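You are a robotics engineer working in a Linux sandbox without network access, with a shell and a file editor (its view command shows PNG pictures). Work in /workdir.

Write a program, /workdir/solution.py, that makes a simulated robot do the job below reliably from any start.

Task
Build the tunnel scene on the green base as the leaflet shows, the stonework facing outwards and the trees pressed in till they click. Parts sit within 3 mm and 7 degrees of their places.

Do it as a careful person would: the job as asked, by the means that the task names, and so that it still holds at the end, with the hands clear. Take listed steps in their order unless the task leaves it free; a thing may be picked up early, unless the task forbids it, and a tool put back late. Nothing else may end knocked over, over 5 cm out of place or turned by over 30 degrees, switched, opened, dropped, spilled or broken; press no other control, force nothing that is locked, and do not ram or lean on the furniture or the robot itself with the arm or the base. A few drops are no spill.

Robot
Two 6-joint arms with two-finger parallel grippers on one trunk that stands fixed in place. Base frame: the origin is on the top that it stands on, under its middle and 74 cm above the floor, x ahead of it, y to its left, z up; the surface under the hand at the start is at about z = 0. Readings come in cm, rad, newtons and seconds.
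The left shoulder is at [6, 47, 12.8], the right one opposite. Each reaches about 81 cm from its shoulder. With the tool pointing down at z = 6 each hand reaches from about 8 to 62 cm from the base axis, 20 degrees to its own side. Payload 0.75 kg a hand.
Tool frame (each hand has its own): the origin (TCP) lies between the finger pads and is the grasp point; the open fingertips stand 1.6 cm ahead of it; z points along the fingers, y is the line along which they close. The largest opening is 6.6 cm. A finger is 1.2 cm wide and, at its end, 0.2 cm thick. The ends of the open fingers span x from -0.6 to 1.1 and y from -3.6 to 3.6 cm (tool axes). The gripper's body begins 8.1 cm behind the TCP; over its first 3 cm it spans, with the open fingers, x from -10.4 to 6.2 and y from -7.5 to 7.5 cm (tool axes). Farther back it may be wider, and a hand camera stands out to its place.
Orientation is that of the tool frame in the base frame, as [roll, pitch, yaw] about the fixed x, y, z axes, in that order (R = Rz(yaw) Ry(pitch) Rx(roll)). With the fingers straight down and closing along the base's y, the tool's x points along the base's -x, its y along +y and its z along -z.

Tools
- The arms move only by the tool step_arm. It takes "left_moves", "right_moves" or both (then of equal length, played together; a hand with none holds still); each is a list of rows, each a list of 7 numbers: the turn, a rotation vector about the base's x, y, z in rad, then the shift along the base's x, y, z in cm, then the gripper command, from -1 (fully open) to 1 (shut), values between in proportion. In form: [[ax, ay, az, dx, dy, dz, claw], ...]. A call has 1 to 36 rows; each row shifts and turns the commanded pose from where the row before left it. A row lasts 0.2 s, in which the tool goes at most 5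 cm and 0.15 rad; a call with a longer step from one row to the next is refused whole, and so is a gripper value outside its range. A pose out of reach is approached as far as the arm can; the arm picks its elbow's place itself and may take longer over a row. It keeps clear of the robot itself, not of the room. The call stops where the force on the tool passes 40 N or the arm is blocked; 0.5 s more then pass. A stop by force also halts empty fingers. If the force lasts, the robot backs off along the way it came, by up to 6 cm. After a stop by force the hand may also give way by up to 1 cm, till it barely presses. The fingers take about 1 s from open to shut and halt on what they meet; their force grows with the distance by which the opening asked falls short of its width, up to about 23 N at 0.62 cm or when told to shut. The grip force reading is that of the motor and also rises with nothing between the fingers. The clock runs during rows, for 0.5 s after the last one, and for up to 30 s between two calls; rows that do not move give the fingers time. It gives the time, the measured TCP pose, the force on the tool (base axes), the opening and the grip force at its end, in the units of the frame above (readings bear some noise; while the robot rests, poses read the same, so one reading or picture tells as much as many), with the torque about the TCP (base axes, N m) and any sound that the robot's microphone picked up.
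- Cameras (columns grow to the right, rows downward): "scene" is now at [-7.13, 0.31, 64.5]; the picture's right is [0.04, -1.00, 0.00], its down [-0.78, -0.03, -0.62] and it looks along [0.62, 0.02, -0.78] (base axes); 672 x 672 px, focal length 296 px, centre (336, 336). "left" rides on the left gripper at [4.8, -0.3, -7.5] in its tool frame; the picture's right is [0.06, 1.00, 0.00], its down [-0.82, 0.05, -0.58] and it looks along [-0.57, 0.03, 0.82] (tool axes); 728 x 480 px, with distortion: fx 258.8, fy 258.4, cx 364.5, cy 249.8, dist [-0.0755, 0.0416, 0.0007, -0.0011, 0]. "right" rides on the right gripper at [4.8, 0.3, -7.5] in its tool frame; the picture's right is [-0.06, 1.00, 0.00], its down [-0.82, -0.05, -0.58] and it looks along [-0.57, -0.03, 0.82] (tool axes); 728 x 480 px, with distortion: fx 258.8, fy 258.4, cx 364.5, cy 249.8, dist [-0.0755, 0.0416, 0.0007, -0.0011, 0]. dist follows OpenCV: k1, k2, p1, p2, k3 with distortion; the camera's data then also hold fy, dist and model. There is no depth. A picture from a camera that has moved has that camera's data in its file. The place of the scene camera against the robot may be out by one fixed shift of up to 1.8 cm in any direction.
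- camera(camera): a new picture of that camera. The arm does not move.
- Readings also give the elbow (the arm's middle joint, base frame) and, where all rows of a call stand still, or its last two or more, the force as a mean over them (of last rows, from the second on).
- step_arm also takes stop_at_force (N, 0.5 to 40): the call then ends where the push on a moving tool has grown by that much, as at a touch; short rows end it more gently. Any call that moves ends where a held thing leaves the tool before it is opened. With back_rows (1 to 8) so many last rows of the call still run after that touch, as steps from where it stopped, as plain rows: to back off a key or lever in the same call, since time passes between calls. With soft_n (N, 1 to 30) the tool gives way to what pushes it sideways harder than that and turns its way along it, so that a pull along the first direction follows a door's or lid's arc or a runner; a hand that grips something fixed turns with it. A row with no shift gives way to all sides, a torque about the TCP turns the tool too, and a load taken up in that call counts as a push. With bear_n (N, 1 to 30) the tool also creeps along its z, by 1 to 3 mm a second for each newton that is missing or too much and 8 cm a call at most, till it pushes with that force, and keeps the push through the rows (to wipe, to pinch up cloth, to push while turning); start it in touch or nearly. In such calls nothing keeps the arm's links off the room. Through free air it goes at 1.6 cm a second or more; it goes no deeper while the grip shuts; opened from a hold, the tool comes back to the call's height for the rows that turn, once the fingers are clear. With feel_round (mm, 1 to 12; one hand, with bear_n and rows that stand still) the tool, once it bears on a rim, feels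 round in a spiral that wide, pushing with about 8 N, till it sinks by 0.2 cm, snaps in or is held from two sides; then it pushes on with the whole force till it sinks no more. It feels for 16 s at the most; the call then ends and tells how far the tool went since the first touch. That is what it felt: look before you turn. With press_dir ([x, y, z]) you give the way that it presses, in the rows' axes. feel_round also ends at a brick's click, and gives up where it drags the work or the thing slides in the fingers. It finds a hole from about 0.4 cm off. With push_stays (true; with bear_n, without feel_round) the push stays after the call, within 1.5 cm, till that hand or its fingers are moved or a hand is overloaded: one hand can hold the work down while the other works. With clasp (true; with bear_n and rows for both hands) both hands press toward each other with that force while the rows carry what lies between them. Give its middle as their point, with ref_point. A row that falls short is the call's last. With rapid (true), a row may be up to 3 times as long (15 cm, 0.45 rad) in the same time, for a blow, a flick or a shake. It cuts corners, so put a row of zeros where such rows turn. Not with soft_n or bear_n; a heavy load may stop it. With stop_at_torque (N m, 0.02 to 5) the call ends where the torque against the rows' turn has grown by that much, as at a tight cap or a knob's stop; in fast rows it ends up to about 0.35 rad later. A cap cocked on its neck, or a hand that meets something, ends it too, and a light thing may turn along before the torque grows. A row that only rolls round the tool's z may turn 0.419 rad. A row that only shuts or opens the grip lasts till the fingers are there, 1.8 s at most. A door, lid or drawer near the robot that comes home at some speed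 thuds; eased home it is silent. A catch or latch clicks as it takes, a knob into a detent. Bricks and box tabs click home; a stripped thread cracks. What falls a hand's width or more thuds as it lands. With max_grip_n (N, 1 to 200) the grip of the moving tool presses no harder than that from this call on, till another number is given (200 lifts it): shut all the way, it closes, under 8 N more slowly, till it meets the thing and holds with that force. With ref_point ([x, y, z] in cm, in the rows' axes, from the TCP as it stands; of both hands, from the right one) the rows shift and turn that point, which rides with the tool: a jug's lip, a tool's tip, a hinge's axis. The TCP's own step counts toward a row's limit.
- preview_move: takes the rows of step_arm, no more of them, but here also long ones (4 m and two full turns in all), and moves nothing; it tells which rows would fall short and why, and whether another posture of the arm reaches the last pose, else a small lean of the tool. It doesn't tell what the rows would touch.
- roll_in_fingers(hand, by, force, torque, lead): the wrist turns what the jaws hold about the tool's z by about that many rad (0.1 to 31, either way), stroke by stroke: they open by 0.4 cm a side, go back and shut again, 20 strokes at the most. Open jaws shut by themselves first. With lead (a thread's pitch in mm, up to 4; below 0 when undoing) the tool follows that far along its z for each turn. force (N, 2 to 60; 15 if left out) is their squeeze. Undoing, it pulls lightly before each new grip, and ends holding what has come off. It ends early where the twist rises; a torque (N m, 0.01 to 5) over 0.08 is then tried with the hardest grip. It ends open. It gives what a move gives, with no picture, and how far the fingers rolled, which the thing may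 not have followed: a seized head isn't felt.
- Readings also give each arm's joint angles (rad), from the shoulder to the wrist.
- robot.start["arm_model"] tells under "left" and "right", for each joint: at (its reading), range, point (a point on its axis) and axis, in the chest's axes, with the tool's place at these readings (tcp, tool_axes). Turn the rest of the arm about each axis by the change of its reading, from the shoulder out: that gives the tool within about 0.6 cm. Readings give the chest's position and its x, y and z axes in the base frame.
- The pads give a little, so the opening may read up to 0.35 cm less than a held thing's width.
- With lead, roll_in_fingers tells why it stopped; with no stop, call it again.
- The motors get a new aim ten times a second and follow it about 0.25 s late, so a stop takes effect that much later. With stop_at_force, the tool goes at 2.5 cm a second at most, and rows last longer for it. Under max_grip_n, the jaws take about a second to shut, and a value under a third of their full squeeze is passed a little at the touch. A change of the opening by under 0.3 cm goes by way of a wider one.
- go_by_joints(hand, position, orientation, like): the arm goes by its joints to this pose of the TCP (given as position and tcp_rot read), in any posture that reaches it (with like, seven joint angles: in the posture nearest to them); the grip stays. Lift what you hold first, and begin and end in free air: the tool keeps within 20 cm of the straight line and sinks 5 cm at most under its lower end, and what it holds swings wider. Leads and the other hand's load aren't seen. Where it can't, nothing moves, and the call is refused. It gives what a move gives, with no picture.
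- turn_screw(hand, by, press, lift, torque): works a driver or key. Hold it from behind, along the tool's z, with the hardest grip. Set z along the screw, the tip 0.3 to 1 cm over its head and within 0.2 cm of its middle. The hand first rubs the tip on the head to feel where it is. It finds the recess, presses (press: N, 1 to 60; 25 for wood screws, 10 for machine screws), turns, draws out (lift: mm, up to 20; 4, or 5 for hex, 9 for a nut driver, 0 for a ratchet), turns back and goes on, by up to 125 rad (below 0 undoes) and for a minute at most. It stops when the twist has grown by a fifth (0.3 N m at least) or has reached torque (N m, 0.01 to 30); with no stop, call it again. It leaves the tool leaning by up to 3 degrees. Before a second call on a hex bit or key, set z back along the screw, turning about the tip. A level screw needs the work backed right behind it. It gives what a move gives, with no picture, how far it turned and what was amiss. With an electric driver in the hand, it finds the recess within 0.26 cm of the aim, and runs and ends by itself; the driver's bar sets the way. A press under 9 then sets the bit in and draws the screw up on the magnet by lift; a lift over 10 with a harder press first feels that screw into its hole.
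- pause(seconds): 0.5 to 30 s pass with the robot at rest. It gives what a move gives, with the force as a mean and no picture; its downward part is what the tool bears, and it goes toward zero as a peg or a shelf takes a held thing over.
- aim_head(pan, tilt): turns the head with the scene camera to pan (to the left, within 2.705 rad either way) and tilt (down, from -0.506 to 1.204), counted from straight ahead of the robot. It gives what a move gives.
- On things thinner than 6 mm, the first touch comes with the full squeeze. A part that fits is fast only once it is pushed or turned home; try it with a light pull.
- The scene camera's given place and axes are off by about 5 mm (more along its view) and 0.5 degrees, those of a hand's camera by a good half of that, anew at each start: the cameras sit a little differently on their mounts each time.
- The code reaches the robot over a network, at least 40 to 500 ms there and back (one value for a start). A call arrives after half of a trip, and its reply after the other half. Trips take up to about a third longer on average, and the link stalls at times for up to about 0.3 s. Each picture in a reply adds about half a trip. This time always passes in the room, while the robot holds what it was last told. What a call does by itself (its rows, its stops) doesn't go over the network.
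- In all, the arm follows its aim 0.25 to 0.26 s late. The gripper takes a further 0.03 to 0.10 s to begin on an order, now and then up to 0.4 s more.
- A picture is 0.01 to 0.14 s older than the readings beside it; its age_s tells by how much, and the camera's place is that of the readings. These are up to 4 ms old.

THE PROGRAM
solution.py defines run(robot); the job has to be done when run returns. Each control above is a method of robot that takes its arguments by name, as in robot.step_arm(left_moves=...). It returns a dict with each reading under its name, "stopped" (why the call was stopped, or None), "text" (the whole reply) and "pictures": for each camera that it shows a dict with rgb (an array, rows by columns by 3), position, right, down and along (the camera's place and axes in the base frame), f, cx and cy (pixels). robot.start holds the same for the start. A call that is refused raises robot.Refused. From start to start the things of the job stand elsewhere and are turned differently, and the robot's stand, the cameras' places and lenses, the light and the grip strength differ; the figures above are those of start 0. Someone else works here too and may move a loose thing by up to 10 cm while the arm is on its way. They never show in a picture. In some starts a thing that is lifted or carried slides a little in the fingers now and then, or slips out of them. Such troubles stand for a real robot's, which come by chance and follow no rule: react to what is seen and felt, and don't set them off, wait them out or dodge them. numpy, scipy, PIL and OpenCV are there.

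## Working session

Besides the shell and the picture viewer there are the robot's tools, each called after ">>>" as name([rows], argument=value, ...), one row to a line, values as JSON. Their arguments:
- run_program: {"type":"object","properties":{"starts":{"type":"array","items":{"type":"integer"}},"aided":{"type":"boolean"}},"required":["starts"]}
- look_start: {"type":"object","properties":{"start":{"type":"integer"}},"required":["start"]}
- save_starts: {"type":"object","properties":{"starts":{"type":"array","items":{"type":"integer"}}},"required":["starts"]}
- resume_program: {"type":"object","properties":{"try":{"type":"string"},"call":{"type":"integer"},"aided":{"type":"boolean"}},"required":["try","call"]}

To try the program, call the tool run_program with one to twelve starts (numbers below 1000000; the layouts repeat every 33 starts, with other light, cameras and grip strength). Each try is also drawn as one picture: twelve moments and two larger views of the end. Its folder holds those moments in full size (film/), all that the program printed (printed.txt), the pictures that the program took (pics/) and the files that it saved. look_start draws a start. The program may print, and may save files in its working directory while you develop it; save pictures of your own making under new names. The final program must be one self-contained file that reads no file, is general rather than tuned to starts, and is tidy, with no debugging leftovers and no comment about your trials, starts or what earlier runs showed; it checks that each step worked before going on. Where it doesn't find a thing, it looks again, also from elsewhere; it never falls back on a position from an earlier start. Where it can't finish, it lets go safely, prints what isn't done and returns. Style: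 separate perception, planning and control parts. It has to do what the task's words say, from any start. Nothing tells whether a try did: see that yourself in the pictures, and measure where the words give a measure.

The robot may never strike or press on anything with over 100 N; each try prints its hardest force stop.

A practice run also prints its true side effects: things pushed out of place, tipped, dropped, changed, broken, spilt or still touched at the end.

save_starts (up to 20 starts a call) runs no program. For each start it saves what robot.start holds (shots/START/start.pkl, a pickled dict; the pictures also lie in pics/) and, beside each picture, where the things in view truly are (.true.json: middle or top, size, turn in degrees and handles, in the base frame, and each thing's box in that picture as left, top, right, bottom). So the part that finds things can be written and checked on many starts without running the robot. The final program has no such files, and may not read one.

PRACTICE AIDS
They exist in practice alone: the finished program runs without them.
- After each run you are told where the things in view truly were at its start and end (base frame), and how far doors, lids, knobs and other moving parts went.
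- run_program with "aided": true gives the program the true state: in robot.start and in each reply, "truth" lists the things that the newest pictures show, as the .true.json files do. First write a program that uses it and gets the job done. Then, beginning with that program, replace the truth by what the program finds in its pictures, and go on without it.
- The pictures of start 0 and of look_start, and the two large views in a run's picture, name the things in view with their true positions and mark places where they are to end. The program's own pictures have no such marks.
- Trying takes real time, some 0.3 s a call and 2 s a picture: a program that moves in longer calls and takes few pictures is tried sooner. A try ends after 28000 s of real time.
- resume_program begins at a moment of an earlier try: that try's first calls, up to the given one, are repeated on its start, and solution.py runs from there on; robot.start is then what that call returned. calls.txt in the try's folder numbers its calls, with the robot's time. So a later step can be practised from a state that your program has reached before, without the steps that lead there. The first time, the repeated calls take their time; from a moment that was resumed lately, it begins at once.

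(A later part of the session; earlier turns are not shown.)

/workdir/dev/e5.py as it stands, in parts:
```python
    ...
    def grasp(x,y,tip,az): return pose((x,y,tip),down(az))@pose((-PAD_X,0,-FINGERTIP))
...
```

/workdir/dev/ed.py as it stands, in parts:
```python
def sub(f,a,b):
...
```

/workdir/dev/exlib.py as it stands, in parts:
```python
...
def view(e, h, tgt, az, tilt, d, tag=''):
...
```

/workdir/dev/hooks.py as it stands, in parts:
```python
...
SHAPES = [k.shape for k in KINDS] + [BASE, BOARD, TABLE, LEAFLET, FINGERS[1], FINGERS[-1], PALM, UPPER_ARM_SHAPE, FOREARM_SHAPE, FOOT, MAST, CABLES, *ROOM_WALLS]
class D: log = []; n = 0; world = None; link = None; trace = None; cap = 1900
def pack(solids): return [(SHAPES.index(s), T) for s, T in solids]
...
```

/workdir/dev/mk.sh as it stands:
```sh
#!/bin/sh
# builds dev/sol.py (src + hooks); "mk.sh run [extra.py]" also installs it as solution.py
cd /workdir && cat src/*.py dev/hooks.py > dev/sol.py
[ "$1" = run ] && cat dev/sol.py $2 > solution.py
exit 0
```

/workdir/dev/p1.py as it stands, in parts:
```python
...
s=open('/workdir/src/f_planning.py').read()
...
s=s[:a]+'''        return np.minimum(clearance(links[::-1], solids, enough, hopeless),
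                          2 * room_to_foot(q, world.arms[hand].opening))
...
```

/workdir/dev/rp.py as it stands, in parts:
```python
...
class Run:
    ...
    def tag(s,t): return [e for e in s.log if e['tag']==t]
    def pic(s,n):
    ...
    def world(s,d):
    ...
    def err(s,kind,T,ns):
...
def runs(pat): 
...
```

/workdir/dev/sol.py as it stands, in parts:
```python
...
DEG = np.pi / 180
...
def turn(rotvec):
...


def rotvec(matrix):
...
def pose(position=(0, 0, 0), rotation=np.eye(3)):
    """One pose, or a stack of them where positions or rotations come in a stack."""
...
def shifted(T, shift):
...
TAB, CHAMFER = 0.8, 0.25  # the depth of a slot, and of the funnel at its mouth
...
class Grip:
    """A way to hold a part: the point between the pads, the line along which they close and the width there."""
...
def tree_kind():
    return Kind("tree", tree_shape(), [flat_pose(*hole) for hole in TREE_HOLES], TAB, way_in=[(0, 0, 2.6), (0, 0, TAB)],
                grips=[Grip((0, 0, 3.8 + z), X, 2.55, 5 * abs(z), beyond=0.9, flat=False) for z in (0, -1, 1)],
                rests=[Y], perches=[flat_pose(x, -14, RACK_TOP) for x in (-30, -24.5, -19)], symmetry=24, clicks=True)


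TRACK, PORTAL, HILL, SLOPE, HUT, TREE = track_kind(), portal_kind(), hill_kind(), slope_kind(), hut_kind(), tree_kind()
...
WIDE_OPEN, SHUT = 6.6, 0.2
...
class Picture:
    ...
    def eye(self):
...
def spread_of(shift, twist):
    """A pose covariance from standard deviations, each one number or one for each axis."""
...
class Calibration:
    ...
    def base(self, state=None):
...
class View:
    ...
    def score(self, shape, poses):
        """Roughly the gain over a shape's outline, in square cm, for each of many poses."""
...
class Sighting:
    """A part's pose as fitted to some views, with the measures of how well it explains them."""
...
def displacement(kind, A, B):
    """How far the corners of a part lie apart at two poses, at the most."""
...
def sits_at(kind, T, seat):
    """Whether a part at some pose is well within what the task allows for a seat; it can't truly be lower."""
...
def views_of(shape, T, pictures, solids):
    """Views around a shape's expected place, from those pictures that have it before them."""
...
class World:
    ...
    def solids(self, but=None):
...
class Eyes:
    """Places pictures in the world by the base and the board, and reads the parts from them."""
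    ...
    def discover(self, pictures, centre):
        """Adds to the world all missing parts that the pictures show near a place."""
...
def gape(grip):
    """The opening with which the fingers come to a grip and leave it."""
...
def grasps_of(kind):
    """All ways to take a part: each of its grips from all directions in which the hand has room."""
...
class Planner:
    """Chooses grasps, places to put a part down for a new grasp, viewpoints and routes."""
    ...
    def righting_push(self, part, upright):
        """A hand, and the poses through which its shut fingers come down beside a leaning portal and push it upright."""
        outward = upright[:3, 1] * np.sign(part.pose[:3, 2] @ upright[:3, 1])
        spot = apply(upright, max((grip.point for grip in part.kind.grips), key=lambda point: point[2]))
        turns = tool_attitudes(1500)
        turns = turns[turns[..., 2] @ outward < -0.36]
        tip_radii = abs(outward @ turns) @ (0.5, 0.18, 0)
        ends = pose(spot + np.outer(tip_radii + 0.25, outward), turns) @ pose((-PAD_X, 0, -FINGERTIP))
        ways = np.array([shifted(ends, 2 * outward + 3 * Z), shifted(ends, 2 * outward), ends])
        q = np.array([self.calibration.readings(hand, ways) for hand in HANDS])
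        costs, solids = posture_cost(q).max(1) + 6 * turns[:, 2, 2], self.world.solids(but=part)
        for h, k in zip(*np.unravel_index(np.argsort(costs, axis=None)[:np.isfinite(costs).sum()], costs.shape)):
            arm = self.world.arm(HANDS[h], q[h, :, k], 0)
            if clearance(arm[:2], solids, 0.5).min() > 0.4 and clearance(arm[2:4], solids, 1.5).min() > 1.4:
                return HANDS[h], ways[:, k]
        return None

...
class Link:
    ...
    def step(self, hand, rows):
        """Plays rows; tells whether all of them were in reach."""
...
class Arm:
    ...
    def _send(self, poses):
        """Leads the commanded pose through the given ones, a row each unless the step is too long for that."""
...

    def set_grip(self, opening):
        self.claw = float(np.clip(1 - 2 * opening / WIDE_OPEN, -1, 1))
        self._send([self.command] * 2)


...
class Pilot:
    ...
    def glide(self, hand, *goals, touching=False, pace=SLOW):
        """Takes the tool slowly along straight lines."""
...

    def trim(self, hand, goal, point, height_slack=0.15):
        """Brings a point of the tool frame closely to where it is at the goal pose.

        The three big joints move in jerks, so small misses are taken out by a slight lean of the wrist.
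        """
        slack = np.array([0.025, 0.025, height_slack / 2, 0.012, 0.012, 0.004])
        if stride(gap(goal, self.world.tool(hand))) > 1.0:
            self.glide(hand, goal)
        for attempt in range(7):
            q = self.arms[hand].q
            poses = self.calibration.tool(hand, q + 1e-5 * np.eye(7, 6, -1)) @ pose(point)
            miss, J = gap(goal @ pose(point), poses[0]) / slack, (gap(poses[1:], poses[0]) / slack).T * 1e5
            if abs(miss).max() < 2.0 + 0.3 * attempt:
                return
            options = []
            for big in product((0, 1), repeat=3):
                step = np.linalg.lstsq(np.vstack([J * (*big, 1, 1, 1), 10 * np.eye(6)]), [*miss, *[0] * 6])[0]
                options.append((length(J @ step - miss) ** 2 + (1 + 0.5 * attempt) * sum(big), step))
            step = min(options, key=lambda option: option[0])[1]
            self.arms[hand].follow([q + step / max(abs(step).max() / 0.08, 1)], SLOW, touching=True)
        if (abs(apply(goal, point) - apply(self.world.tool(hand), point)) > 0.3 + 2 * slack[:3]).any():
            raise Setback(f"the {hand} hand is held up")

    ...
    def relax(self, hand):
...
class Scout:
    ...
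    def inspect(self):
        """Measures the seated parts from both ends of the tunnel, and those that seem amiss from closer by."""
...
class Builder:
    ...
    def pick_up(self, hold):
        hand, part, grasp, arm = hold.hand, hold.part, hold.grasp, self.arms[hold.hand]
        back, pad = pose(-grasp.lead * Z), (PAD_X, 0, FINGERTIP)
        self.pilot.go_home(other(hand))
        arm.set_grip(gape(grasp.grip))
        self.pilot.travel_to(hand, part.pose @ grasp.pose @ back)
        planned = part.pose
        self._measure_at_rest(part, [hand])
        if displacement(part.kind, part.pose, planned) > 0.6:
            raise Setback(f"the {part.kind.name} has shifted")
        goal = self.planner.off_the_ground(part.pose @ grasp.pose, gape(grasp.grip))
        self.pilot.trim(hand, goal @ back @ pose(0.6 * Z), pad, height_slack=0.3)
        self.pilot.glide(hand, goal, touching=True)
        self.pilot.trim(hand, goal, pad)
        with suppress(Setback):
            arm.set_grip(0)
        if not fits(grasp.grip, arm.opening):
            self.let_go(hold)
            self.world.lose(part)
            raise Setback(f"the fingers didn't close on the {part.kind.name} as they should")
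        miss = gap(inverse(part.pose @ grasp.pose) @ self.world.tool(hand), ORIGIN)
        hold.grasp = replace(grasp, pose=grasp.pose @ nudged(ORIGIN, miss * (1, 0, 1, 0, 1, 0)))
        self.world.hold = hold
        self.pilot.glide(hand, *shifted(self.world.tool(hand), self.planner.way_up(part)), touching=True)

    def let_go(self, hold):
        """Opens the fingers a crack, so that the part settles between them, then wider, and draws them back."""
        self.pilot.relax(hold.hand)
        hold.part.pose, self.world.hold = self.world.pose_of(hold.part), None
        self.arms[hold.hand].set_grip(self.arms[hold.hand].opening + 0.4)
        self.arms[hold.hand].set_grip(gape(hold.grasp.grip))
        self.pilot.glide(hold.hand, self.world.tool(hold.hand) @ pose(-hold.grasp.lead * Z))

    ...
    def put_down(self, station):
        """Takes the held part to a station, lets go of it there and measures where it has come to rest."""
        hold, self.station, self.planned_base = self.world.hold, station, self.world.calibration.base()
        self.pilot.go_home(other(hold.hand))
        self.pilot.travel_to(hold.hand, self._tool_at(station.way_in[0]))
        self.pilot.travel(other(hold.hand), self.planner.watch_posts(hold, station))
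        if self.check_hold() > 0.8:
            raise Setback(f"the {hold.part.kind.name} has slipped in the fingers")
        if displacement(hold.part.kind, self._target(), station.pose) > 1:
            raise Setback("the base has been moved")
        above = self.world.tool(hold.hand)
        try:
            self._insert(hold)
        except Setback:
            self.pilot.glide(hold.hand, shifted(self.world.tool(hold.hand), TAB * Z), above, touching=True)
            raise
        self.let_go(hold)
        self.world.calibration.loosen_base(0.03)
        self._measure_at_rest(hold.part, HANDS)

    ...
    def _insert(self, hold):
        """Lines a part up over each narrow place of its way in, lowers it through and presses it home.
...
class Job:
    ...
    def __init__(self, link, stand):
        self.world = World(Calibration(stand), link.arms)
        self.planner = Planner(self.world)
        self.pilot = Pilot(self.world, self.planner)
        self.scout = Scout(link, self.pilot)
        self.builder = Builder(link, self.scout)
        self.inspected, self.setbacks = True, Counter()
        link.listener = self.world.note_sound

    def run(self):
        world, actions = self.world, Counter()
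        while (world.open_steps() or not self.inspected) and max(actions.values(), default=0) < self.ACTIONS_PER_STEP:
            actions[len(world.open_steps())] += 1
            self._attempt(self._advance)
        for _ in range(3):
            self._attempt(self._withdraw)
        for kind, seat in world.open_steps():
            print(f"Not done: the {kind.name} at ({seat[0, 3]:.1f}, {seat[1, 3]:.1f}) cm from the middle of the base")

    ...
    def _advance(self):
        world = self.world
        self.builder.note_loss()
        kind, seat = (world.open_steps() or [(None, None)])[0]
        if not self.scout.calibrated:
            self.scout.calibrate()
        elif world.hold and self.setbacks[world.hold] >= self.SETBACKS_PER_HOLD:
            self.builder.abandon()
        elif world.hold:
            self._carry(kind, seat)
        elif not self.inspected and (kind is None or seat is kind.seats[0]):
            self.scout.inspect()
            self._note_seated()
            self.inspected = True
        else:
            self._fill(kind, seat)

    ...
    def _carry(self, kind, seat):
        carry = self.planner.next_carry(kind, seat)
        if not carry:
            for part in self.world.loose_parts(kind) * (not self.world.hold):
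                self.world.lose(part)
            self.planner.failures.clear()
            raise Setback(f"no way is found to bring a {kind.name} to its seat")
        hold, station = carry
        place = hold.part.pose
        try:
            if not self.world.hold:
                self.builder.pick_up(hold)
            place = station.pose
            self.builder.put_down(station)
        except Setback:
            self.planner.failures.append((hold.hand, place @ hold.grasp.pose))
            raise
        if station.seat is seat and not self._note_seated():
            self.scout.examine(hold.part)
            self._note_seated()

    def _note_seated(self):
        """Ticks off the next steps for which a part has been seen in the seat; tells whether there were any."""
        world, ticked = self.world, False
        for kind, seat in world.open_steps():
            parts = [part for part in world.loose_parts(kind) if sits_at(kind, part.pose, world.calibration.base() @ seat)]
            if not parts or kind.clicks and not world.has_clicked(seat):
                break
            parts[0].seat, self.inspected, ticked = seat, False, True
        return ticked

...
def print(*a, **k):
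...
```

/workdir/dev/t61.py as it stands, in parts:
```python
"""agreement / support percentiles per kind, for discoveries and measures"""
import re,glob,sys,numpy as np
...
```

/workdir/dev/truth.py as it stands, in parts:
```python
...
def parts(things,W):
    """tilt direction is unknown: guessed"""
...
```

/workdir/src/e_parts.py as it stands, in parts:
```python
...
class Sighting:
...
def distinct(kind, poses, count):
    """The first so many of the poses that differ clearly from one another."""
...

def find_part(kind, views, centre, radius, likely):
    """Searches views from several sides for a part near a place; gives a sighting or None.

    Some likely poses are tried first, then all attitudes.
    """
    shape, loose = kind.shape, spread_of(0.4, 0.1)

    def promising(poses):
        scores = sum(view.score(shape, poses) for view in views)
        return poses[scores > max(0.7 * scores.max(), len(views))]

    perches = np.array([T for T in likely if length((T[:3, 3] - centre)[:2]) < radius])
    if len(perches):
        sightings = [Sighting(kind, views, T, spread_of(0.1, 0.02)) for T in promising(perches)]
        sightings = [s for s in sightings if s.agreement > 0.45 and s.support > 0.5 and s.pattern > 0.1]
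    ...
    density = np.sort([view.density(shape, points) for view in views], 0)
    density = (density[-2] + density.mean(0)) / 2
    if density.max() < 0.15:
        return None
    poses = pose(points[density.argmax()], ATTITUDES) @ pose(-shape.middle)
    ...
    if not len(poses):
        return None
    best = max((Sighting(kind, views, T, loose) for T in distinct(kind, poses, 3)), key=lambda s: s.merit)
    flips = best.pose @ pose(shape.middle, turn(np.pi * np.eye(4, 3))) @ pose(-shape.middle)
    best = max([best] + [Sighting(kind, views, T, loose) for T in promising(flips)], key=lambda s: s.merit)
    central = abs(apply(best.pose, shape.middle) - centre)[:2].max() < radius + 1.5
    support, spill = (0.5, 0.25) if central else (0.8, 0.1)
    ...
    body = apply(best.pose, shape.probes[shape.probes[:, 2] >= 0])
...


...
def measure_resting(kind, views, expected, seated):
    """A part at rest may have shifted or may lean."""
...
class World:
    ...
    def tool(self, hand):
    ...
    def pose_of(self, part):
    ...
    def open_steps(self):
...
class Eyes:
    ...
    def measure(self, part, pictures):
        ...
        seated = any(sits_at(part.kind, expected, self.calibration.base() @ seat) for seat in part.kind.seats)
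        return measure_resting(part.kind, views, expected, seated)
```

```bash
cd /workdir/dev && cat > t62.py <<'E'
"""look-alike merit ratios in the close view before each pick-up"""
from rp import *
import time
np.set_printoptions(precision=2,suppress=True)
CUBE=Rotation.create_group('O').as_matrix()
for pat in sys.argv[2:]:
  for R in runs(pat):
    for e in R.tag('measure'):
        w=R.world(e['world']); part=w.parts[e['part']]; kind=part.kind; sh=kind.shape
        if len(e['pics'])>1 or not e['result'] or not e['result']['present'] or kind.name not in sys.argv[1]: continue
        T=e['result']['pose']; t0=time.time()
        views=views_of(sh,T,[R.pic(k) for k in e['pics']],w.solids(but=part)); s0=Sighting(kind,views,T,spread_of(.1,.02))
        P=T@pose(sh.middle,CUBE)@pose(-sh.middle); sc=sum(v.score(sh,P) for v in views); o=np.argsort(-sc)[:6]
        S=[Sighting(kind,views,P[k],spread_of(.4,.1)) for k in o]; S=[s for s in S if displacement(kind,s.pose,T)>1.5]
        b=max(S,key=lambda s:s.merit)
        print(R.name,int(e['t']),kind.name,'agr %.2f sup %.2f'%(s0.agreement,s0.support),'| alt %.2f agr %.2f sup %.2f'%(b.merit/s0.merit,b.agreement,b.support),(rotvec(T[:3,:3].T@b.pose[:3,:3])/DEG).round(),'%.1fs'%(time.time()-t0),flush=True)
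E
(./py t62.py "hut hill slope" 020 > /tmp/a.txt &) ; ./py t62.py "hut hill slope" 017 > /tmp/b.txt; sleep 15; for k in hut hill slope; do cat /tmp/a.txt /tmp/b.txt | grep $k | sort -k10 -r | awk 'NR<=7 || NR%12==0'; done
```

```text
017_142 1427 hut agr 0.79 sup 0.53 | alt 1.37 agr 0.66 sup 0.69 [  -3. -111. -140.] 0.2s
020_196 1317 hut agr 0.95 sup 0.89 | alt 0.90 agr 0.87 sup 0.85 [   1.    1. -180.] 0.1s
017_163 1265 hut agr 0.94 sup 0.89 | alt 0.90 agr 0.86 sup 0.84 [   1.    0. -180.] 0.1s
020_166 1104 hut agr 0.92 sup 0.85 | alt 0.90 agr 0.85 sup 0.81 [  0.   0. 180.] 0.1s
017_145 1692 hut agr 0.96 sup 0.86 | alt 0.89 agr 0.88 sup 0.82 [  -1.   -1. -180.] 0.1s
017_158 1200 hut agr 0.95 sup 0.91 | alt 0.89 agr 0.87 sup 0.86 [   0.    0. -180.] 0.2s
017_137 1064 hut agr 0.94 sup 0.89 | alt 0.89 agr 0.86 sup 0.84 [   0.    0. -180.] 0.2s
017_144 1164 hut agr 0.90 sup 0.87 | alt 0.89 agr 0.82 sup 0.83 [ -0.  -1. 180.] 0.1s
020_180 861 hill agr 0.72 sup 0.62 | alt 1.00 agr 0.72 sup 0.62 [  0.  -0. 180.] 0.3s
017_147 907 hill agr 0.60 sup 0.39 | alt 1.00 agr 0.60 sup 0.39 [  -0.   -0. -180.] 0.2s
017_147 977 hill agr 0.65 sup 0.83 | alt 0.95 agr 0.64 sup 0.80 [ -0.  -0. 180.] 0.3s
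020_180 936 hill agr 0.63 sup 0.73 | alt 0.95 agr 0.62 sup 0.69 [  0.  -0. 180.] 0.3s
020_184 1191 hill agr 0.66 sup 0.93 | alt 0.90 agr 0.65 sup 0.85 [  -0.   -0. -180.] 0.2s
020_178 894 hill agr 0.65 sup 0.90 | alt 0.90 agr 0.65 sup 0.82 [ -0.   0. 180.] 0.2s
020_187 1842 hill agr 0.65 sup 0.91 | alt 0.90 agr 0.65 sup 0.82 [  0.  -1. 180.] 0.3s
020_180 1047 hill agr 0.63 sup 0.90 | alt 0.89 agr 0.62 sup 0.81 [   0.    0. -180.] 0.3s
020_190 908 hill agr 0.65 sup 0.87 | alt 0.87 agr 0.64 sup 0.76 [  -0.   -1. -180.] 0.2s
017_139 1056 hill agr 0.60 sup 0.90 | alt 0.58 agr 0.32 sup 0.80 [-92.   0.  -3.] 0.2s
020_184 1522 slope agr 0.50 sup 0.63 | alt 1.91 agr 0.78 sup 0.90 [-0. -1. 90.] 0.2s
020_184 1373 slope agr 0.45 sup 0.71 | alt 1.89 agr 0.80 sup 0.93 [-3. -3. 91.] 0.2s
020_184 1359 slope agr 0.49 sup 0.43 | alt 1.63 agr 0.71 sup 0.62 [-1. -3. 89.] 0.2s
017_132 1543 slope agr 0.77 sup 0.93 | alt 0.73 agr 0.55 sup 0.91 [ 0. -1. 90.] 0.2s
017_133 1643 slope agr 0.76 sup 0.95 | alt 0.69 agr 0.51 sup 0.84 [ -0.  11. -85.] 0.2s
017_157 1113 slope agr 0.84 sup 0.96 | alt 0.63 agr 0.47 sup 0.78 [ -1.   6. -86.] 0.2s
017_142 1314 slope agr 0.80 sup 0.95 | alt 0.63 agr 0.44 sup 0.78 [  2.  12. -89.] 0.2s
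020_177 990 slope agr 0.86 sup 0.95 | alt 0.61 agr 0.45 sup 0.85 [-2. -9. 85.] 0.2s
020_178 1005 slope agr 0.71 sup 0.93 | alt 0.57 agr 0.37 sup 0.88 [ 1. -7. 89.] 0.3s
017_158 911 slope agr 0.82 sup 0.96 | alt 0.54 agr 0.44 sup 0.88 [ 0. -5. 90.] 0.2s
017_139 1208 slope agr 0.83 sup 0.95 | alt 0.50 agr 0.41 sup 0.66 [ -1.   2. -90.] 0.2s
```

```bash
cd /workdir/dev && cat > t62.py <<'E'
"""look-alike merit ratios in all measurements of resting parts"""
from rp import *
import time
np.set_printoptions(precision=2,suppress=True)
CUBE=Rotation.create_group('O').as_matrix()
for pat in sys.argv[1:]:
  for R in runs(pat):
    for e in R.tag('measure'):
        w=R.world(e['world']); part=w.parts[e['part']]; kind=part.kind; sh=kind.shape
        if w.hold or part.seat is not None or not e['result'] or not e['result']['present'] or min(e['pics'])<min(R.files): continue
        T=e['result']['pose']; seated=any(sits_at(kind,T,w.calibration.base()@s) for s in kind.seats)
        views=views_of(sh,T,[R.pic(k) for k in e['pics']],w.solids(but=part)); s0=Sighting(kind,views,T,spread_of(.1,.02))
        P=T@pose(sh.middle,CUBE)@pose(-sh.middle); P=np.array([p for p in P if displacement(kind,p,T)>1.5]); sc=sum(v.score(sh,P) for v in views); o=np.argsort(-sc)[:3]
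        S=[Sighting(kind,views,P[k],spread_of(.4,.1)) for k in o]
        b=max(S,key=lambda s:s.merit)
        print('%.2f'%(b.merit/s0.merit),kind.name.split()[-1],'SEAT' if seated else 'loose',R.name,int(e['t']),len(e['pics']),'agr %.2f sup %.2f pat %.2f merit %.1f'%(s0.agreement,s0.support,s0.pattern,s0.merit),'| agr %.2f sup %.2f'%(b.agreement,b.support),(rotvec(T[:3,:3].T@b.pose[:3,:3])/DEG).round(),S.index(b),flush=True)
E
(./py t62.py 020 > /tmp/a.txt &) ; ./py t62.py 017 > /tmp/b.txt; sleep 20; for s in loose SEAT; do for k in hut hill slope wall portal track tree; do cat /tmp/a.txt /tmp/b.txt | grep "$k $s" | sort -n -r | awk 'NR<=2 || $1>0.97'; done; done
```

```text
1.37 hut loose 017_142 1427 1 agr 0.79 sup 0.53 pat 1.00 merit 5.9 | agr 0.66 sup 0.69 [  -3. -111. -140.] 1
0.90 hut loose 020_196 1317 1 agr 0.95 sup 0.89 pat 1.00 merit 12.2 | agr 0.87 sup 0.85 [   1.    1. -180.] 0
1.00 hill loose 020_180 914 2 agr 0.63 sup 0.64 pat 1.00 merit 115.0 | agr 0.63 sup 0.64 [   0.    0. -180.] 0
1.00 hill loose 020_180 861 1 agr 0.72 sup 0.62 pat 1.00 merit 42.3 | agr 0.72 sup 0.62 [  0.  -0. 180.] 1
1.00 hill loose 017_147 907 1 agr 0.60 sup 0.39 pat 1.00 merit 22.5 | agr 0.60 sup 0.39 [  -0.   -0. -180.] 2
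1.97 slope loose 020_184 1499 2 agr 0.44 sup 0.56 pat 1.00 merit 42.7 | agr 0.77 sup 0.86 [ 0. -0. 90.] 0
1.91 slope loose 020_184 1522 1 agr 0.50 sup 0.63 pat 1.00 merit 22.3 | agr 0.78 sup 0.90 [-0. -1. 90.] 0
1.89 slope loose 020_184 1373 1 agr 0.45 sup 0.71 pat 1.00 merit 24.3 | agr 0.80 sup 0.93 [-3. -3. 91.] 0
1.72 slope loose 020_184 1658 2 agr 0.46 sup 0.79 pat 1.00 merit 54.2 | agr 0.79 sup 0.87 [ 0. -2. 90.] 0
1.63 slope loose 020_184 1359 1 agr 0.49 sup 0.43 pat 1.00 merit 19.3 | agr 0.71 sup 0.62 [-1. -3. 89.] 0
1.06 wall loose 017_147 829 1 agr 0.81 sup 0.91 pat 0.00 merit 4.5 | agr 0.71 sup 0.94 [ -3. 179.  -2.] 2
0.98 wall loose 020_184 913 1 agr 0.92 sup 0.98 pat 0.00 merit 5.7 | agr 0.80 sup 0.95 [ -1. 178.  -2.] 0
0.98 wall loose 017_133 1427 1 agr 0.81 sup 0.95 pat 0.00 merit 5.5 | agr 0.70 sup 0.95 [   0. -179.    3.] 1
1.03 portal loose 017_144 350 1 agr 0.79 sup 0.95 pat 0.00 merit 11.1 | agr 0.82 sup 0.91 [  -1.   -1. -180.] 0
1.02 portal loose 020_184 585 1 agr 0.87 sup 0.96 pat 0.00 merit 11.6 | agr 0.89 sup 0.97 [ -0.   1. 180.] 0
1.02 portal loose 020_175 414 1 agr 0.91 sup 0.93 pat 0.00 merit 11.3 | agr 0.92 sup 0.94 [ -0.   0. 180.] 0
1.01 portal loose 020_196 402 1 agr 0.83 sup 0.96 pat 0.00 merit 11.1 | agr 0.84 sup 0.96 [  -0.   -0. -180.] 0
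1.01 portal loose 020_196 330 1 agr 0.78 sup 0.95 pat 0.00 merit 10.7 | agr 0.79 sup 0.93 [  2.   1. 180.] 0
1.01 portal loose 020_175 470 1 agr 0.86 sup 0.94 pat 0.00 merit 11.4 | agr 0.86 sup 0.94 [  1.  -0. 180.] 0
1.01 portal loose 020_166 322 1 agr 0.88 sup 0.95 pat 0.00 merit 11.4 | agr 0.89 sup 0.94 [  0.   1. 180.] 2
1.01 portal loose 017_158 401 1 agr 0.77 sup 0.83 pat 0.00 merit 9.8 | agr 0.78 sup 0.83 [  -0.    0. -180.] 0
1.01 portal loose 017_147 282 1 agr 0.86 sup 0.87 pat 0.00 merit 9.9 | agr 0.86 sup 0.87 [  0.   0. 180.] 0
1.01 portal loose 017_145 658 1 agr 0.90 sup 0.88 pat 0.00 merit 10.0 | agr 0.90 sup 0.88 [ -1.   1. 180.] 0
1.01 portal loose 017_139 642 1 agr 0.87 sup 0.95 pat 0.00 merit 11.1 | agr 0.88 sup 0.96 [ -1.   1. 180.] 0
1.01 portal loose 017_137 336 1 agr 0.93 sup 0.87 pat 0.00 merit 10.4 | agr 0.93 sup 0.87 [ -0.   0. 180.] 0
1.01 portal loose 017_132 340 1 agr 0.79 sup 0.85 pat 0.00 merit 9.1 | agr 0.80 sup 0.85 [  1.   0. 180.] 0
1.00 portal loose 020_196 814 1 agr 0.61 sup 0.76 pat 0.00 merit 4.8 | agr 0.62 sup 0.76 [  -0.   -0. -180.] 0
1.00 portal loose 020_191 472 1 agr 0.82 sup 0.93 pat 0.00 merit 10.8 | agr 0.82 sup 0.93 [ -0.   0. 180.] 0
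1.00 portal loose 020_190 396 1 agr 0.91 sup 0.94 pat 0.00 merit 11.4 | agr 0.92 sup 0.94 [  0.   2. 180.] 2
1.00 portal loose 020_190 322 1 agr 0.79 sup 0.87 pat 0.00 merit 10.2 | agr 0.80 sup 0.87 [  0.   0. 180.] 0
1.00 portal loose 020_187 475 1 agr 0.78 sup 0.92 pat 0.00 merit 11.0 | agr 0.78 sup 0.91 [ -0.   0. 180.] 0
1.00 portal loose 020_184 664 1 agr 0.82 sup 0.96 pat 0.00 merit 10.3 | agr 0.82 sup 0.96 [  1.  -0. 180.] 0
1.00 portal loose 020_177 416 1 agr 0.87 sup 0.93 pat 0.00 merit 11.3 | agr 0.87 sup 0.93 [  1.   0. 180.] 0
1.00 portal loose 020_177 298 1 agr 0.92 sup 0.99 pat 0.00 merit 12.0 | agr 0.91 sup 0.99 [  0.  -1. 180.] 0
1.00 portal loose 020_172 625 1 agr 0.82 sup 0.95 pat 0.00 merit 11.4 | agr 0.81 sup 0.95 [  0.   0. 180.] 0
1.00 portal loose 020_166 383 1 agr 0.91 sup 0.93 pat 0.00 merit 11.0 | agr 0.90 sup 0.93 [  0.   0. 180.] 0
1.00 portal loose 020_165 417 1 agr 0.89 sup 0.96 pat 0.00 merit 11.3 | agr 0.89 sup 0.96 [  0.  -0. 180.] 0
1.00 portal loose 017_163 398 1 agr 0.87 sup 0.92 pat 0.00 merit 11.2 | agr 0.86 sup 0.93 [  -1.   -1. -180.] 0
1.00 portal loose 017_163 326 1 agr 0.84 sup 0.92 pat 0.00 merit 11.3 | agr 0.84 sup 0.93 [  -0.   -0. -180.] 0
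1.00 portal loose 017_158 322 1 agr 0.78 sup 0.85 pat 0.00 merit 10.2 | agr 0.78 sup 0.85 [  -0.    0. -180.] 0
1.00 portal loose 017_157 326 1 agr 0.83 sup 0.90 pat 0.00 merit 10.9 | agr 0.82 sup 0.91 [  0.   1. 180.] 1
1.00 portal loose 017_147 361 1 agr 0.92 sup 0.97 pat 0.00 merit 11.6 | agr 0.92 sup 0.97 [  -1.    0. -180.] 1
1.00 portal loose 017_144 413 1 agr 0.82 sup 0.91 pat 0.00 merit 10.5 | agr 0.82 sup 0.90 [   0.   -1. -180.] 0
1.00 portal loose 017_142 703 1 agr 0.91 sup 0.97 pat 0.00 merit 11.9 | agr 0.91 sup 0.97 [  0.   0. 180.] 0
1.00 portal loose 017_137 397 1 agr 0.85 sup 0.90 pat 0.00 merit 10.7 | agr 0.85 sup 0.90 [  0.  -0. 180.] 0
1.00 portal loose 017_133 1094 1 agr 0.75 sup 0.85 pat 0.00 merit 10.1 | agr 0.75 sup 0.84 [  -0.    0. -180.] 0
1.00 portal loose 017_132 458 1 agr 0.86 sup 0.90 pat 0.00 merit 10.3 | agr 0.86 sup 0.90 [ -0.   1. 180.] 1
0.99 portal loose 020_191 345 1 agr 0.80 sup 0.93 pat 0.00 merit 12.3 | agr 0.80 sup 0.93 [  0.   0. 180.] 0
0.99 portal loose 020_180 400 1 agr 0.83 sup 0.93 pat 0.00 merit 10.7 | agr 0.82 sup 0.92 [  -1.   -2. -180.] 0
0.99 portal loose 020_180 337 1 agr 0.83 sup 0.92 pat 0.00 merit 11.1 | agr 0.82 sup 0.92 [  0.   0. 180.] 1
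0.99 portal loose 020_178 398 1 agr 0.78 sup 0.93 pat 0.00 merit 11.0 | agr 0.79 sup 0.85 [   1.   -2. -180.] 0
0.99 portal loose 020_172 739 1 agr 0.89 sup 0.93 pat 0.00 merit 11.3 | agr 0.88 sup 0.92 [  -0.   -0. -180.] 0
0.99 portal loose 017_145 738 1 agr 0.85 sup 0.83 pat 0.00 merit 9.7 | agr 0.84 sup 0.83 [  -0.   -0. -180.] 0
0.99 portal loose 017_142 642 1 agr 0.88 sup 0.96 pat 0.00 merit 11.2 | agr 0.89 sup 0.94 [  2.   0. 180.] 0
0.99 portal loose 017_133 1005 1 agr 0.74 sup 0.88 pat 0.00 merit 10.0 | agr 0.75 sup 0.87 [  -2.   -1. -180.] 0
0.98 portal loose 020_187 533 1 agr 0.77 sup 0.96 pat 0.00 merit 8.9 | agr 0.77 sup 0.95 [  -2.   -0. -180.] 0
0.98 portal loose 017_157 395 1 agr 0.81 sup 0.94 pat 0.00 merit 10.8 | agr 0.81 sup 0.93 [  -2.   -1. -180.] 0
0.93 track loose 017_142 156 1 agr 0.88 sup 0.95 pat 0.44 merit 105.0 | agr 0.99 sup 0.95 [  -0. -180.   -0.] 0
0.91 track loose 020_187 416 1 agr 0.87 sup 0.96 pat 0.56 merit 107.1 | agr 0.98 sup 0.96 [180.  -0.   0.] 1
0.50 tree loose 020_191 1400 1 agr 0.77 sup 0.84 pat 1.00 merit 11.1 | agr 0.30 sup 0.62 [-95.   1.  -0.] 2
0.50 tree loose 020_177 1288 1 agr 0.79 sup 0.89 pat 1.00 merit 13.1 | agr 0.47 sup 0.71 [ 67. -71.  68.] 0
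0.88 hut SEAT 020_191 1366 2 agr 0.81 sup 0.84 pat 1.00 merit 21.1 | agr 0.72 sup 0.79 [  -1.   -1. -180.] 0
0.88 hut SEAT 020_166 1155 2 agr 0.78 sup 0.86 pat 1.00 merit 22.4 | agr 0.70 sup 0.80 [  0.   1. 180.] 0
0.93 hill SEAT 020_191 985 2 agr 0.59 sup 0.78 pat 1.00 merit 91.4 | agr 0.59 sup 0.72 [  -0.    0. -180.] 1
0.90 hill SEAT 020_196 1024 2 agr 0.55 sup 0.86 pat 1.00 merit 119.4 | agr 0.55 sup 0.78 [   0.    1. -180.] 0
0.70 slope SEAT 017_144 1135 2 agr 0.76 sup 0.90 pat 1.00 merit 56.5 | agr 0.51 sup 0.75 [-2. -7. 87.] 0
0.69 slope SEAT 020_177 1056 2 agr 0.78 sup 0.87 pat 1.00 merit 55.8 | agr 0.47 sup 0.75 [-2. -8. 86.] 0
0.61 wall SEAT 020_166 507 2 agr 0.72 sup 0.80 pat 0.27 merit 17.8 | agr 0.63 sup 0.76 [125.  -0. 129.] 0
0.61 wall SEAT 017_157 956 2 agr 0.79 sup 0.86 pat 0.32 merit 17.1 | agr 0.68 sup 0.85 [-125.   -4.  130.] 0
0.85 portal SEAT 020_184 722 2 agr 0.72 sup 0.58 pat 0.39 merit 10.0 | agr 0.71 sup 0.58 [   1.    1. -180.] 0
0.84 portal SEAT 017_157 457 2 agr 0.69 sup 0.65 pat 0.42 merit 19.3 | agr 0.69 sup 0.65 [  0.  -1. 180.] 0
0.84 track SEAT 020_196 301 2 agr 0.77 sup 0.96 pat 0.84 merit 135.1 | agr 0.88 sup 0.97 [   0. -180.    9.] 1
0.83 track SEAT 017_147 196 2 agr 0.81 sup 0.97 pat 0.63 merit 147.5 | agr 0.89 sup 0.97 [176.  -0.   0.] 0
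0.37 tree SEAT 020_166 1261 1 agr 0.77 sup 0.90 pat 1.00 merit 10.0 | agr 0.29 sup 0.65 [-128.  126.    3.] 0
0.36 tree SEAT 020_172 1761 1 agr 0.76 sup 0.93 pat 1.00 merit 10.2 | agr 0.30 sup 0.65 [  1. 180.   3.] 2
```

```bash
cd /workdir/dev && cat ed.py && sed -n 1,11p ../src/e_parts.py && cat > e1.py <<'E'
from ed import sub
sub('e','''    flips = best.pose @ pose(shape.middle, turn(np.pi * np.eye(4, 3))) @ pose(-shape.middle)
    best = max([best] + [Sighting(kind, views, T, loose) for T in promising(flips)], key=lambda s: s.merit)
''','''    best = right_way_round(kind, views, best)
''')
sub('e','''def find_part(kind,''','''def right_way_round(kind, views, sighting, trust=0.0):
    """A sighting, or one with the part turned by right angles if its merit is greater by the share `trust`."""
    turned = sighting.pose @ pose(kind.shape.middle, RIGHT_ANGLES) @ pose(-kind.shape.middle)
    turned = turned[np.argsort(-sum(view.score(kind.shape, turned) for view in views))]
    rival = max((Sighting(kind, views, T, LOOSE) for T in distinct(kind, [sighting.pose, *turned], 5)[1:]),
                key=lambda s: s.merit)
    better = rival.present and rival.merit > sighting.merit + trust * abs(sighting.merit)
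    return rival if better else sighting


def find_part(kind,''')
sub('e','''    shape, loose = kind.shape, spread_of(0.4, 0.1)
''','''    shape = kind.shape
''')
sub('e','Sighting(kind, views, T, loose) for T in distinct(kind, poses, 3)','Sighting(kind, views, T, LOOSE) for T in distinct(kind, poses, 3)')
sub('e','''        return measure_resting(part.kind, views, expected, seated)
''','''        sighting = measure_resting(part.kind, views, expected, seated)
        if part.seat is None and sighting.present:
            return right_way_round(part.kind, views, sighting, 0.15 if part.kind.pattern else 0.05)
        return sighting
''')
sub('f','tip_radii + 0.25','tip_radii + 0.15')
sub('h','''        self.pilot.glide(hand, goal, touching=True)
        self.pilot.trim(hand, goal, pad)
        with suppress''','''        with self.pilot.way_back(hand):
            self.pilot.glide(hand, goal, touching=True)
            self.pilot.trim(hand, goal, pad)
        with suppress''')
sub('h','''        above = self.world.tool(hold.hand)
        try:
            self._insert(hold)
        except Setback:
            self.pilot.glide(hold.hand, shifted(self.world.tool(hold.hand), TAB * Z), above, touching=True)
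            raise
''','''        with self.pilot.way_back(hold.hand):
            self._insert(hold)
''')
sub('g','''    def trim(self''','''    @contextmanager
    def way_back(self, hand):
        """On a setback, the tool rises a little and slowly returns to where it is now."""
        start = self.world.tool(hand)
        try:
            yield
        except Setback:
            self.glide(hand, shifted(self.world.tool(hand), TAB * Z), start, touching=True)
            raise

    def trim(self''')
sub('h','''        """Opens the fingers a crack, so that the part settles between them, then wider, and draws them back."""
        self.pilot.relax(hold.hand)
        hold.part.pose, self.world.hold = self.world.pose_of(hold.part), None
        self.arms[hold.hand].set_grip(self.arms[hold.hand].opening + 0.4)
        self.arms[hold.hand].set_grip(gape(hold.grasp.grip))
''','''        """Eases the fingers open, so that the part settles between them, and draws them back."""
        arm = self.arms[hold.hand]
        self.pilot.relax(hold.hand)
        hold.part.pose, self.world.hold = self.world.pose_of(hold.part), None
        for opening in (arm.opening - 0.15, arm.opening + 0.2, arm.opening + 0.55, gape(hold.grasp.grip)):
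            arm.set_grip(opening, rows=4)
''')
sub('g','''    def set_grip(self, opening):
        self.claw = float(np.clip(1 - 2 * opening / WIDE_OPEN, -1, 1))
        self._send([self.command] * 2)''','''    def set_grip(self, opening, rows=2):
        self.claw = float(np.clip(1 - 2 * opening / WIDE_OPEN, -1, 1))
        self._send([self.command] * rows)''')
sub('h','self.inspected, self.setbacks = True, Counter()','self.inspection_due, self.setbacks = False, Counter()')
sub('h','(world.open_steps() or not self.inspected)','(world.open_steps() or self.inspection_due)')
sub('h','''        elif not self.inspected and (kind is None or seat is kind.seats[0]):
            self.scout.inspect()
            self._note_seated()
            self.inspected = True
''','''        elif self.inspection_due:
            self.scout.inspect()
            self._note_seated()
            self.inspection_due = False
''')
sub('h','''            self.planner.failures.append((hold.hand, place @ hold.grasp.pose))
''','''            self.planner.failures.append((hold.hand, place @ hold.grasp.pose))
            self.inspection_due |= place is station.pose and station.seat is not None
''')
sub('h','''            parts[0].seat, self.inspected, ticked = seat, False, True
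''','''            parts[0].seat, ticked = seat, True
            self.inspection_due |= all(due is not kind for due, _ in world.open_steps())
''')
sub('b','''                grips=[Grip((0, 0, 3.8 + z), X, 2.55, 5 * abs(z), beyond=0.9, flat=False) for z in (0, -1, 1)],
''','''                grips=[Grip((0, 0, 3.8 + z), X, 2.55, 5 * abs(z), beyond=0.9, flat=False) for z in (0, -1, 1)]
                + [Grip((0, 0, -0.6), X, 0.55, 10, beyond=0.4, flat=False)],
''')
E
./py e1.py; grep -n "contextlib\|^ATTITUDES\|^DIRECTIONS" ../src/*.py; grep -h "grip \(left\|right\) 0 " ../runs/020_*/trace.txt | awk '{printf "%.1f\n",$NF}' | sort -n | uniq -c | tr '\n' ';'; cat x_rel.py | head -60
```

```text
def sub(f,a,b):
    f='/workdir/src/'+[x for x in __import__('os').listdir('/workdir/src') if x.startswith(f)][0]
    s=open(f).read(); assert s.count(a)==1,(f,s.count(a),a); open(f,'w').write(s.replace(a,b))


# ======================================================================================
# Perception: finding and measuring the parts
# ======================================================================================

DIRECTIONS = unit(np.array([v for v in product(range(-2, 3), repeat=3) if 2 in np.abs(v)], float))
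ATTITUDES = np.concatenate([turn(yaw * Z) @ Rotation.create_group("O").as_matrix() for yaw in np.arange(4) * np.pi / 8])


@cache
../src/a_geometry.py:9:from contextlib import suppress
../src/e_parts.py:7:DIRECTIONS = unit(np.array([v for v in product(range(-2, 3), repeat=3) if 2 in np.abs(v)], float))
../src/e_parts.py:8:ATTITUDES = np.concatenate([turn(yaw * Z) @ Rotation.create_group("O").as_matrix() for yaw in np.arange(4) * np.pi / 8])
     14 0.0;     32 0.4;     44 0.5;      2 0.9;     14 2.1;     16 2.2;      2 2.3;     21 2.4;     14 2.5;      8 3.1;     24 4.9;     20 5.7;      2 5.8;def main(robot):
    link=Link(robot); arm=link.arms['left']; rng=np.random.default_rng(1); T0=tool_pose(arm.q); res={}
    def tilt(): return [t['tilt'] for t in link.readings.get('truth', []) if 'portal' in t['name'] and t['centre'][2] > 6][0]
    def rows(ops): arm.claw=float(1-2*ops[-1]/6.6); link.step('left',[[0]*6+[float(1-2*o/6.6)] for o in ops])
    S={'A':[[.9]*2,[2.1]*2],'B':[[.9]*20,[2.1]*2],'C':[[.35]*2+[.7]*8,[2.1]*2],'D':[[.35]*2+[.7]*5+[1.05]*5+[1.4,1.75,2.1]],'E':[[2.1]*2]}
    for k in range(12):
        for name,calls in S.items():
            rows([0,0]); d=rng.normal(size=3)*(.05,.05,0)
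            arm.follow([joint_angles(shifted(T0,d+.3*Z))],SLOW,touching=True)
            arm.follow([joint_angles(shifted(T0,d-.15*Z))-arm.give(3.5)],.35,touching=True); z=tool_pose(arm.q)[2,3]
            arm.follow([arm.q],SLOW,touching=True); g=gap(tool_pose(arm.q),T0); ops=[]
            for c in calls: rows(c); ops.append(arm.opening)
            t=[tilt()]
            for _ in range(2): rows([2.1]*4); t.append(tilt())
            res.setdefault(name,[]).append('%d%d%d'%tuple(t)); say(name,g[:3],ops,t)
    for k,v in res.items(): print(k,*v)
def verdict(robot): pass
```

```bash
cd /workdir/dev && cat > e1.py <<'E'
from ed import sub
sub('a','from contextlib import suppress','from contextlib import contextmanager, suppress')
sub('e','''ATTITUDES = np.concatenate([turn(yaw * Z) @ Rotation.create_group("O").as_matrix() for yaw in np.arange(4) * np.pi / 8])
''','''RIGHT_ANGLES = Rotation.create_group("O").as_matrix()
ATTITUDES = np.concatenate([turn(yaw * Z) @ RIGHT_ANGLES for yaw in np.arange(4) * np.pi / 8])
LOOSE = spread_of(0.4, 0.1)  # the doubt about a pose that has been found by colours alone
''')
sub('g','''    def way_back(self, hand):
        """On a setback, the tool rises a little and slowly returns to where it is now."""''','''    def way_back(self, hand, rise=0.0):
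        """On a setback, the tool rises by so much and slowly returns to where it is now."""''')
sub('g','self.glide(hand, shifted(self.world.tool(hand), TAB * Z), start, touching=True)','self.glide(hand, shifted(self.world.tool(hand), rise * Z), start, touching=True)')
sub('h','self.pilot.way_back(hold.hand)','self.pilot.way_back(hold.hand, rise=TAB)')
E
./py e1.py; sed -i 's/cap = 1900/cap = 3000/' hooks.py; ./mk.sh; cat t51.py | head -30; ./py t55.py 020_184 020_175; ./py t51.py 020_175 2>&1 | tail -5 | cut -c1-600
```

```text
"""t51.py RUN_START...: offline planner from the world as first seen in real runs"""
from rp import *
from t48 import *
def first(name):
    R=Run(name); e=[e for e in R.tag('plan') if len(e['world']['parts'])==15 and not e['world']['hold']][0]; return R.world(e['world'])
if __name__=='__main__':
  for name in sys.argv[1:]:
    w=first(name); pl=Planner(w); t0=time.time(); out=[]
    for kind,seat in w.open_steps():
        out.append(step(w,pl,kind,seat))
        if out[-1] and 'NONE' in out[-1]: report(w,pl,kind,seat,3)
    print(name,(int(name[4:]))%33,'%.0fs'%(time.time()-t0),'; '.join(filter(None,out)),flush=True)
020_184 22 []
020_175 22 ['t70: 1->2']
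020_175 10 30s hut0 r0(33,52|2.05)+r1(7,7|1.59) ; tree2 l1(34,53|2.51)+l0(14,0|1.14)+l0(29,59|1.72) 
```

```bash
cd /workdir/dev && cat t48.py | head -40; cat > t63.py <<'E'
from rp import *
from t48 import *
print(Counter(TREE.grips.index(g.grip) for g in grasps_of(TREE)))
R=Run('020_175')
for t in (1560,1623,1688):
    e=[e for e in R.tag('plan') if e['t']>t-1][0]; w=R.world(e['world']); pl=Planner(w); kind,seat=w.open_steps()[0]
    print(step(w,pl,kind,seat))
e=[e for e in R.tag('discover')][0]
R=Run('020_184'); e=R.tag('discover')[0]
for k in range(4):
    w=R.world(e['world']); Eyes(w).discover([R.pic(k) for k in e['pics']],e['centre']); print([(p.kind.name,R.err(p.kind,p.pose,e['pics']).round(1)) for p in w.parts if p.kind is SLOPE])
E
./py t63.py
```

```text
"""t48.py layout step: margins of each rule at the part and at the seat"""
from t27 import *
def margins(w,pl,h,part,st,tools,grasps):
    tools=st.pose@tools
    leads, gapes, widths = np.array([(g.lead, gape(g.grip), g.grip.width) for g in grasps]).T
    ways = [tools @ pose(-share * leads[:, None] * Z) for share in (0, 0.5, 1)]+[shifted(tools, o) for o in (0, *st.way_in)]
    q = w.calibration.readings(h, np.concatenate(ways))
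    op = np.concatenate([gapes] * 3 + [widths - 0.6] * (len(ways) - 3))[:, None]
    arm, things = w.arm(h, q, op), w.things(but=part)
    f,b=arm[:2],arm[2:4]; n=len(ways)
    ft=clearance(f,things,4,-9).reshape(n,-1)
    return np.array([ft[:3].min(0),ft[3:].min(0)]+[clearance(l,s,4,-9).reshape(n,-1).min(0) for l,s in ((f,w.ground()),(f,w.fixtures()),(b,w.fixtures()),(b,things+w.ground()))]+[room_to_foot(q,op).reshape(n,-1).min(0)]).T
def report(w,pl,kind,seat,n=6):
    goal=pl._seat_station(kind,seat); G=grasps_of(kind)
    twins = pose(rotation=spin(Z, np.arange(kind.symmetry) * 2 * np.pi / kind.symmetry)); tools=twins[:,None]@np.array([g.pose for g in G])
    print('open-things shut-things ground fix body-fix body-things foot')
    for p in w.loose_parts(kind):
        print(p.pose[:3,3],p.pose[:3,2])
        for name,st in (('part',Station(p.pose,pl.way_up(p)[::-1],np.inf)),('seat',goal)):
            for h in HANDS:
                c=pl._reach_costs(h,st,tools,G); a,i=np.nonzero(np.isfinite(c))
                if not len(i): print(name,h,'no reach'); continue
                k=np.argsort(c[a,i])[:600]; a,i=a[k],i[k]
                r=margins(w,pl,h,p,st,tools[a,i],[G[j] for j in i]); m=(r-(.15,.15,-.3,.3,1.4,.8,0)).min(1); print(name,h,len(i),(m>0).sum())
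                for j in np.argsort(-m)[:n]:
                    T=st.pose@tools[a[j],i[j]]; print('  ',r[j],'g%d/%d cost %.1f tilt %.0f'%(i[j],kind.grips.index(G[i[j]].grip),c[a[j],i[j]],tilt(T)),w.calibration.readings(h,T))
if __name__=='__main__':
    w=make(int(sys.argv[1])); pl=Planner(w); n=int(sys.argv[2])
    for kind,seat in STEPS[:n]: step(w,pl,kind,seat,watch=False)
    report(w,pl,*STEPS[n],int(sys.argv[3]) if len(sys.argv)>3 else 5)
Counter({0: 96, 1: 96, 2: 96, 3: 10})
tree2 l1(34,53|2.51)+l0(15,0|1.14)+l0(29,59|1.72) 
tree2  NONE
tree2  NONE
[('slope', array([0. , 0. , 0. , 0.6, 1.1]))]
[('slope', array([0. , 0. , 0. , 0.6, 1.2]))]
[('slope', array([0. , 0.1, 0. , 0.5, 0.8]))]
[('slope', array([0. , 0.1, 0. , 0.5, 0.9]))]
```

```bash
cd /workdir/dev && sed -i 's/Grip((0, 0, -0.6), X, 0.55, 10, beyond=0.4, flat=False)/Grip((0, 0, -TAB), X, 0.55, 10, beyond=0.45, flat=False)/' ../src/b_kit.py && ./mk.sh && ./py t63.py | head -4
```

```text
Counter({0: 96, 1: 96, 2: 96, 3: 54})
tree2 l3(8,22|1.62)+r0(29,59|0.82) 
tree2 l3(5,22|1.62)+r0(29,59|0.82) 
tree2 l3(14,22|1.62)+r0(29,59|0.82) 
```

```bash
cd /workdir/dev && ./mk.sh run && cat ../src/*.py > ../snap/v023.py
```

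```text
(no output)
```

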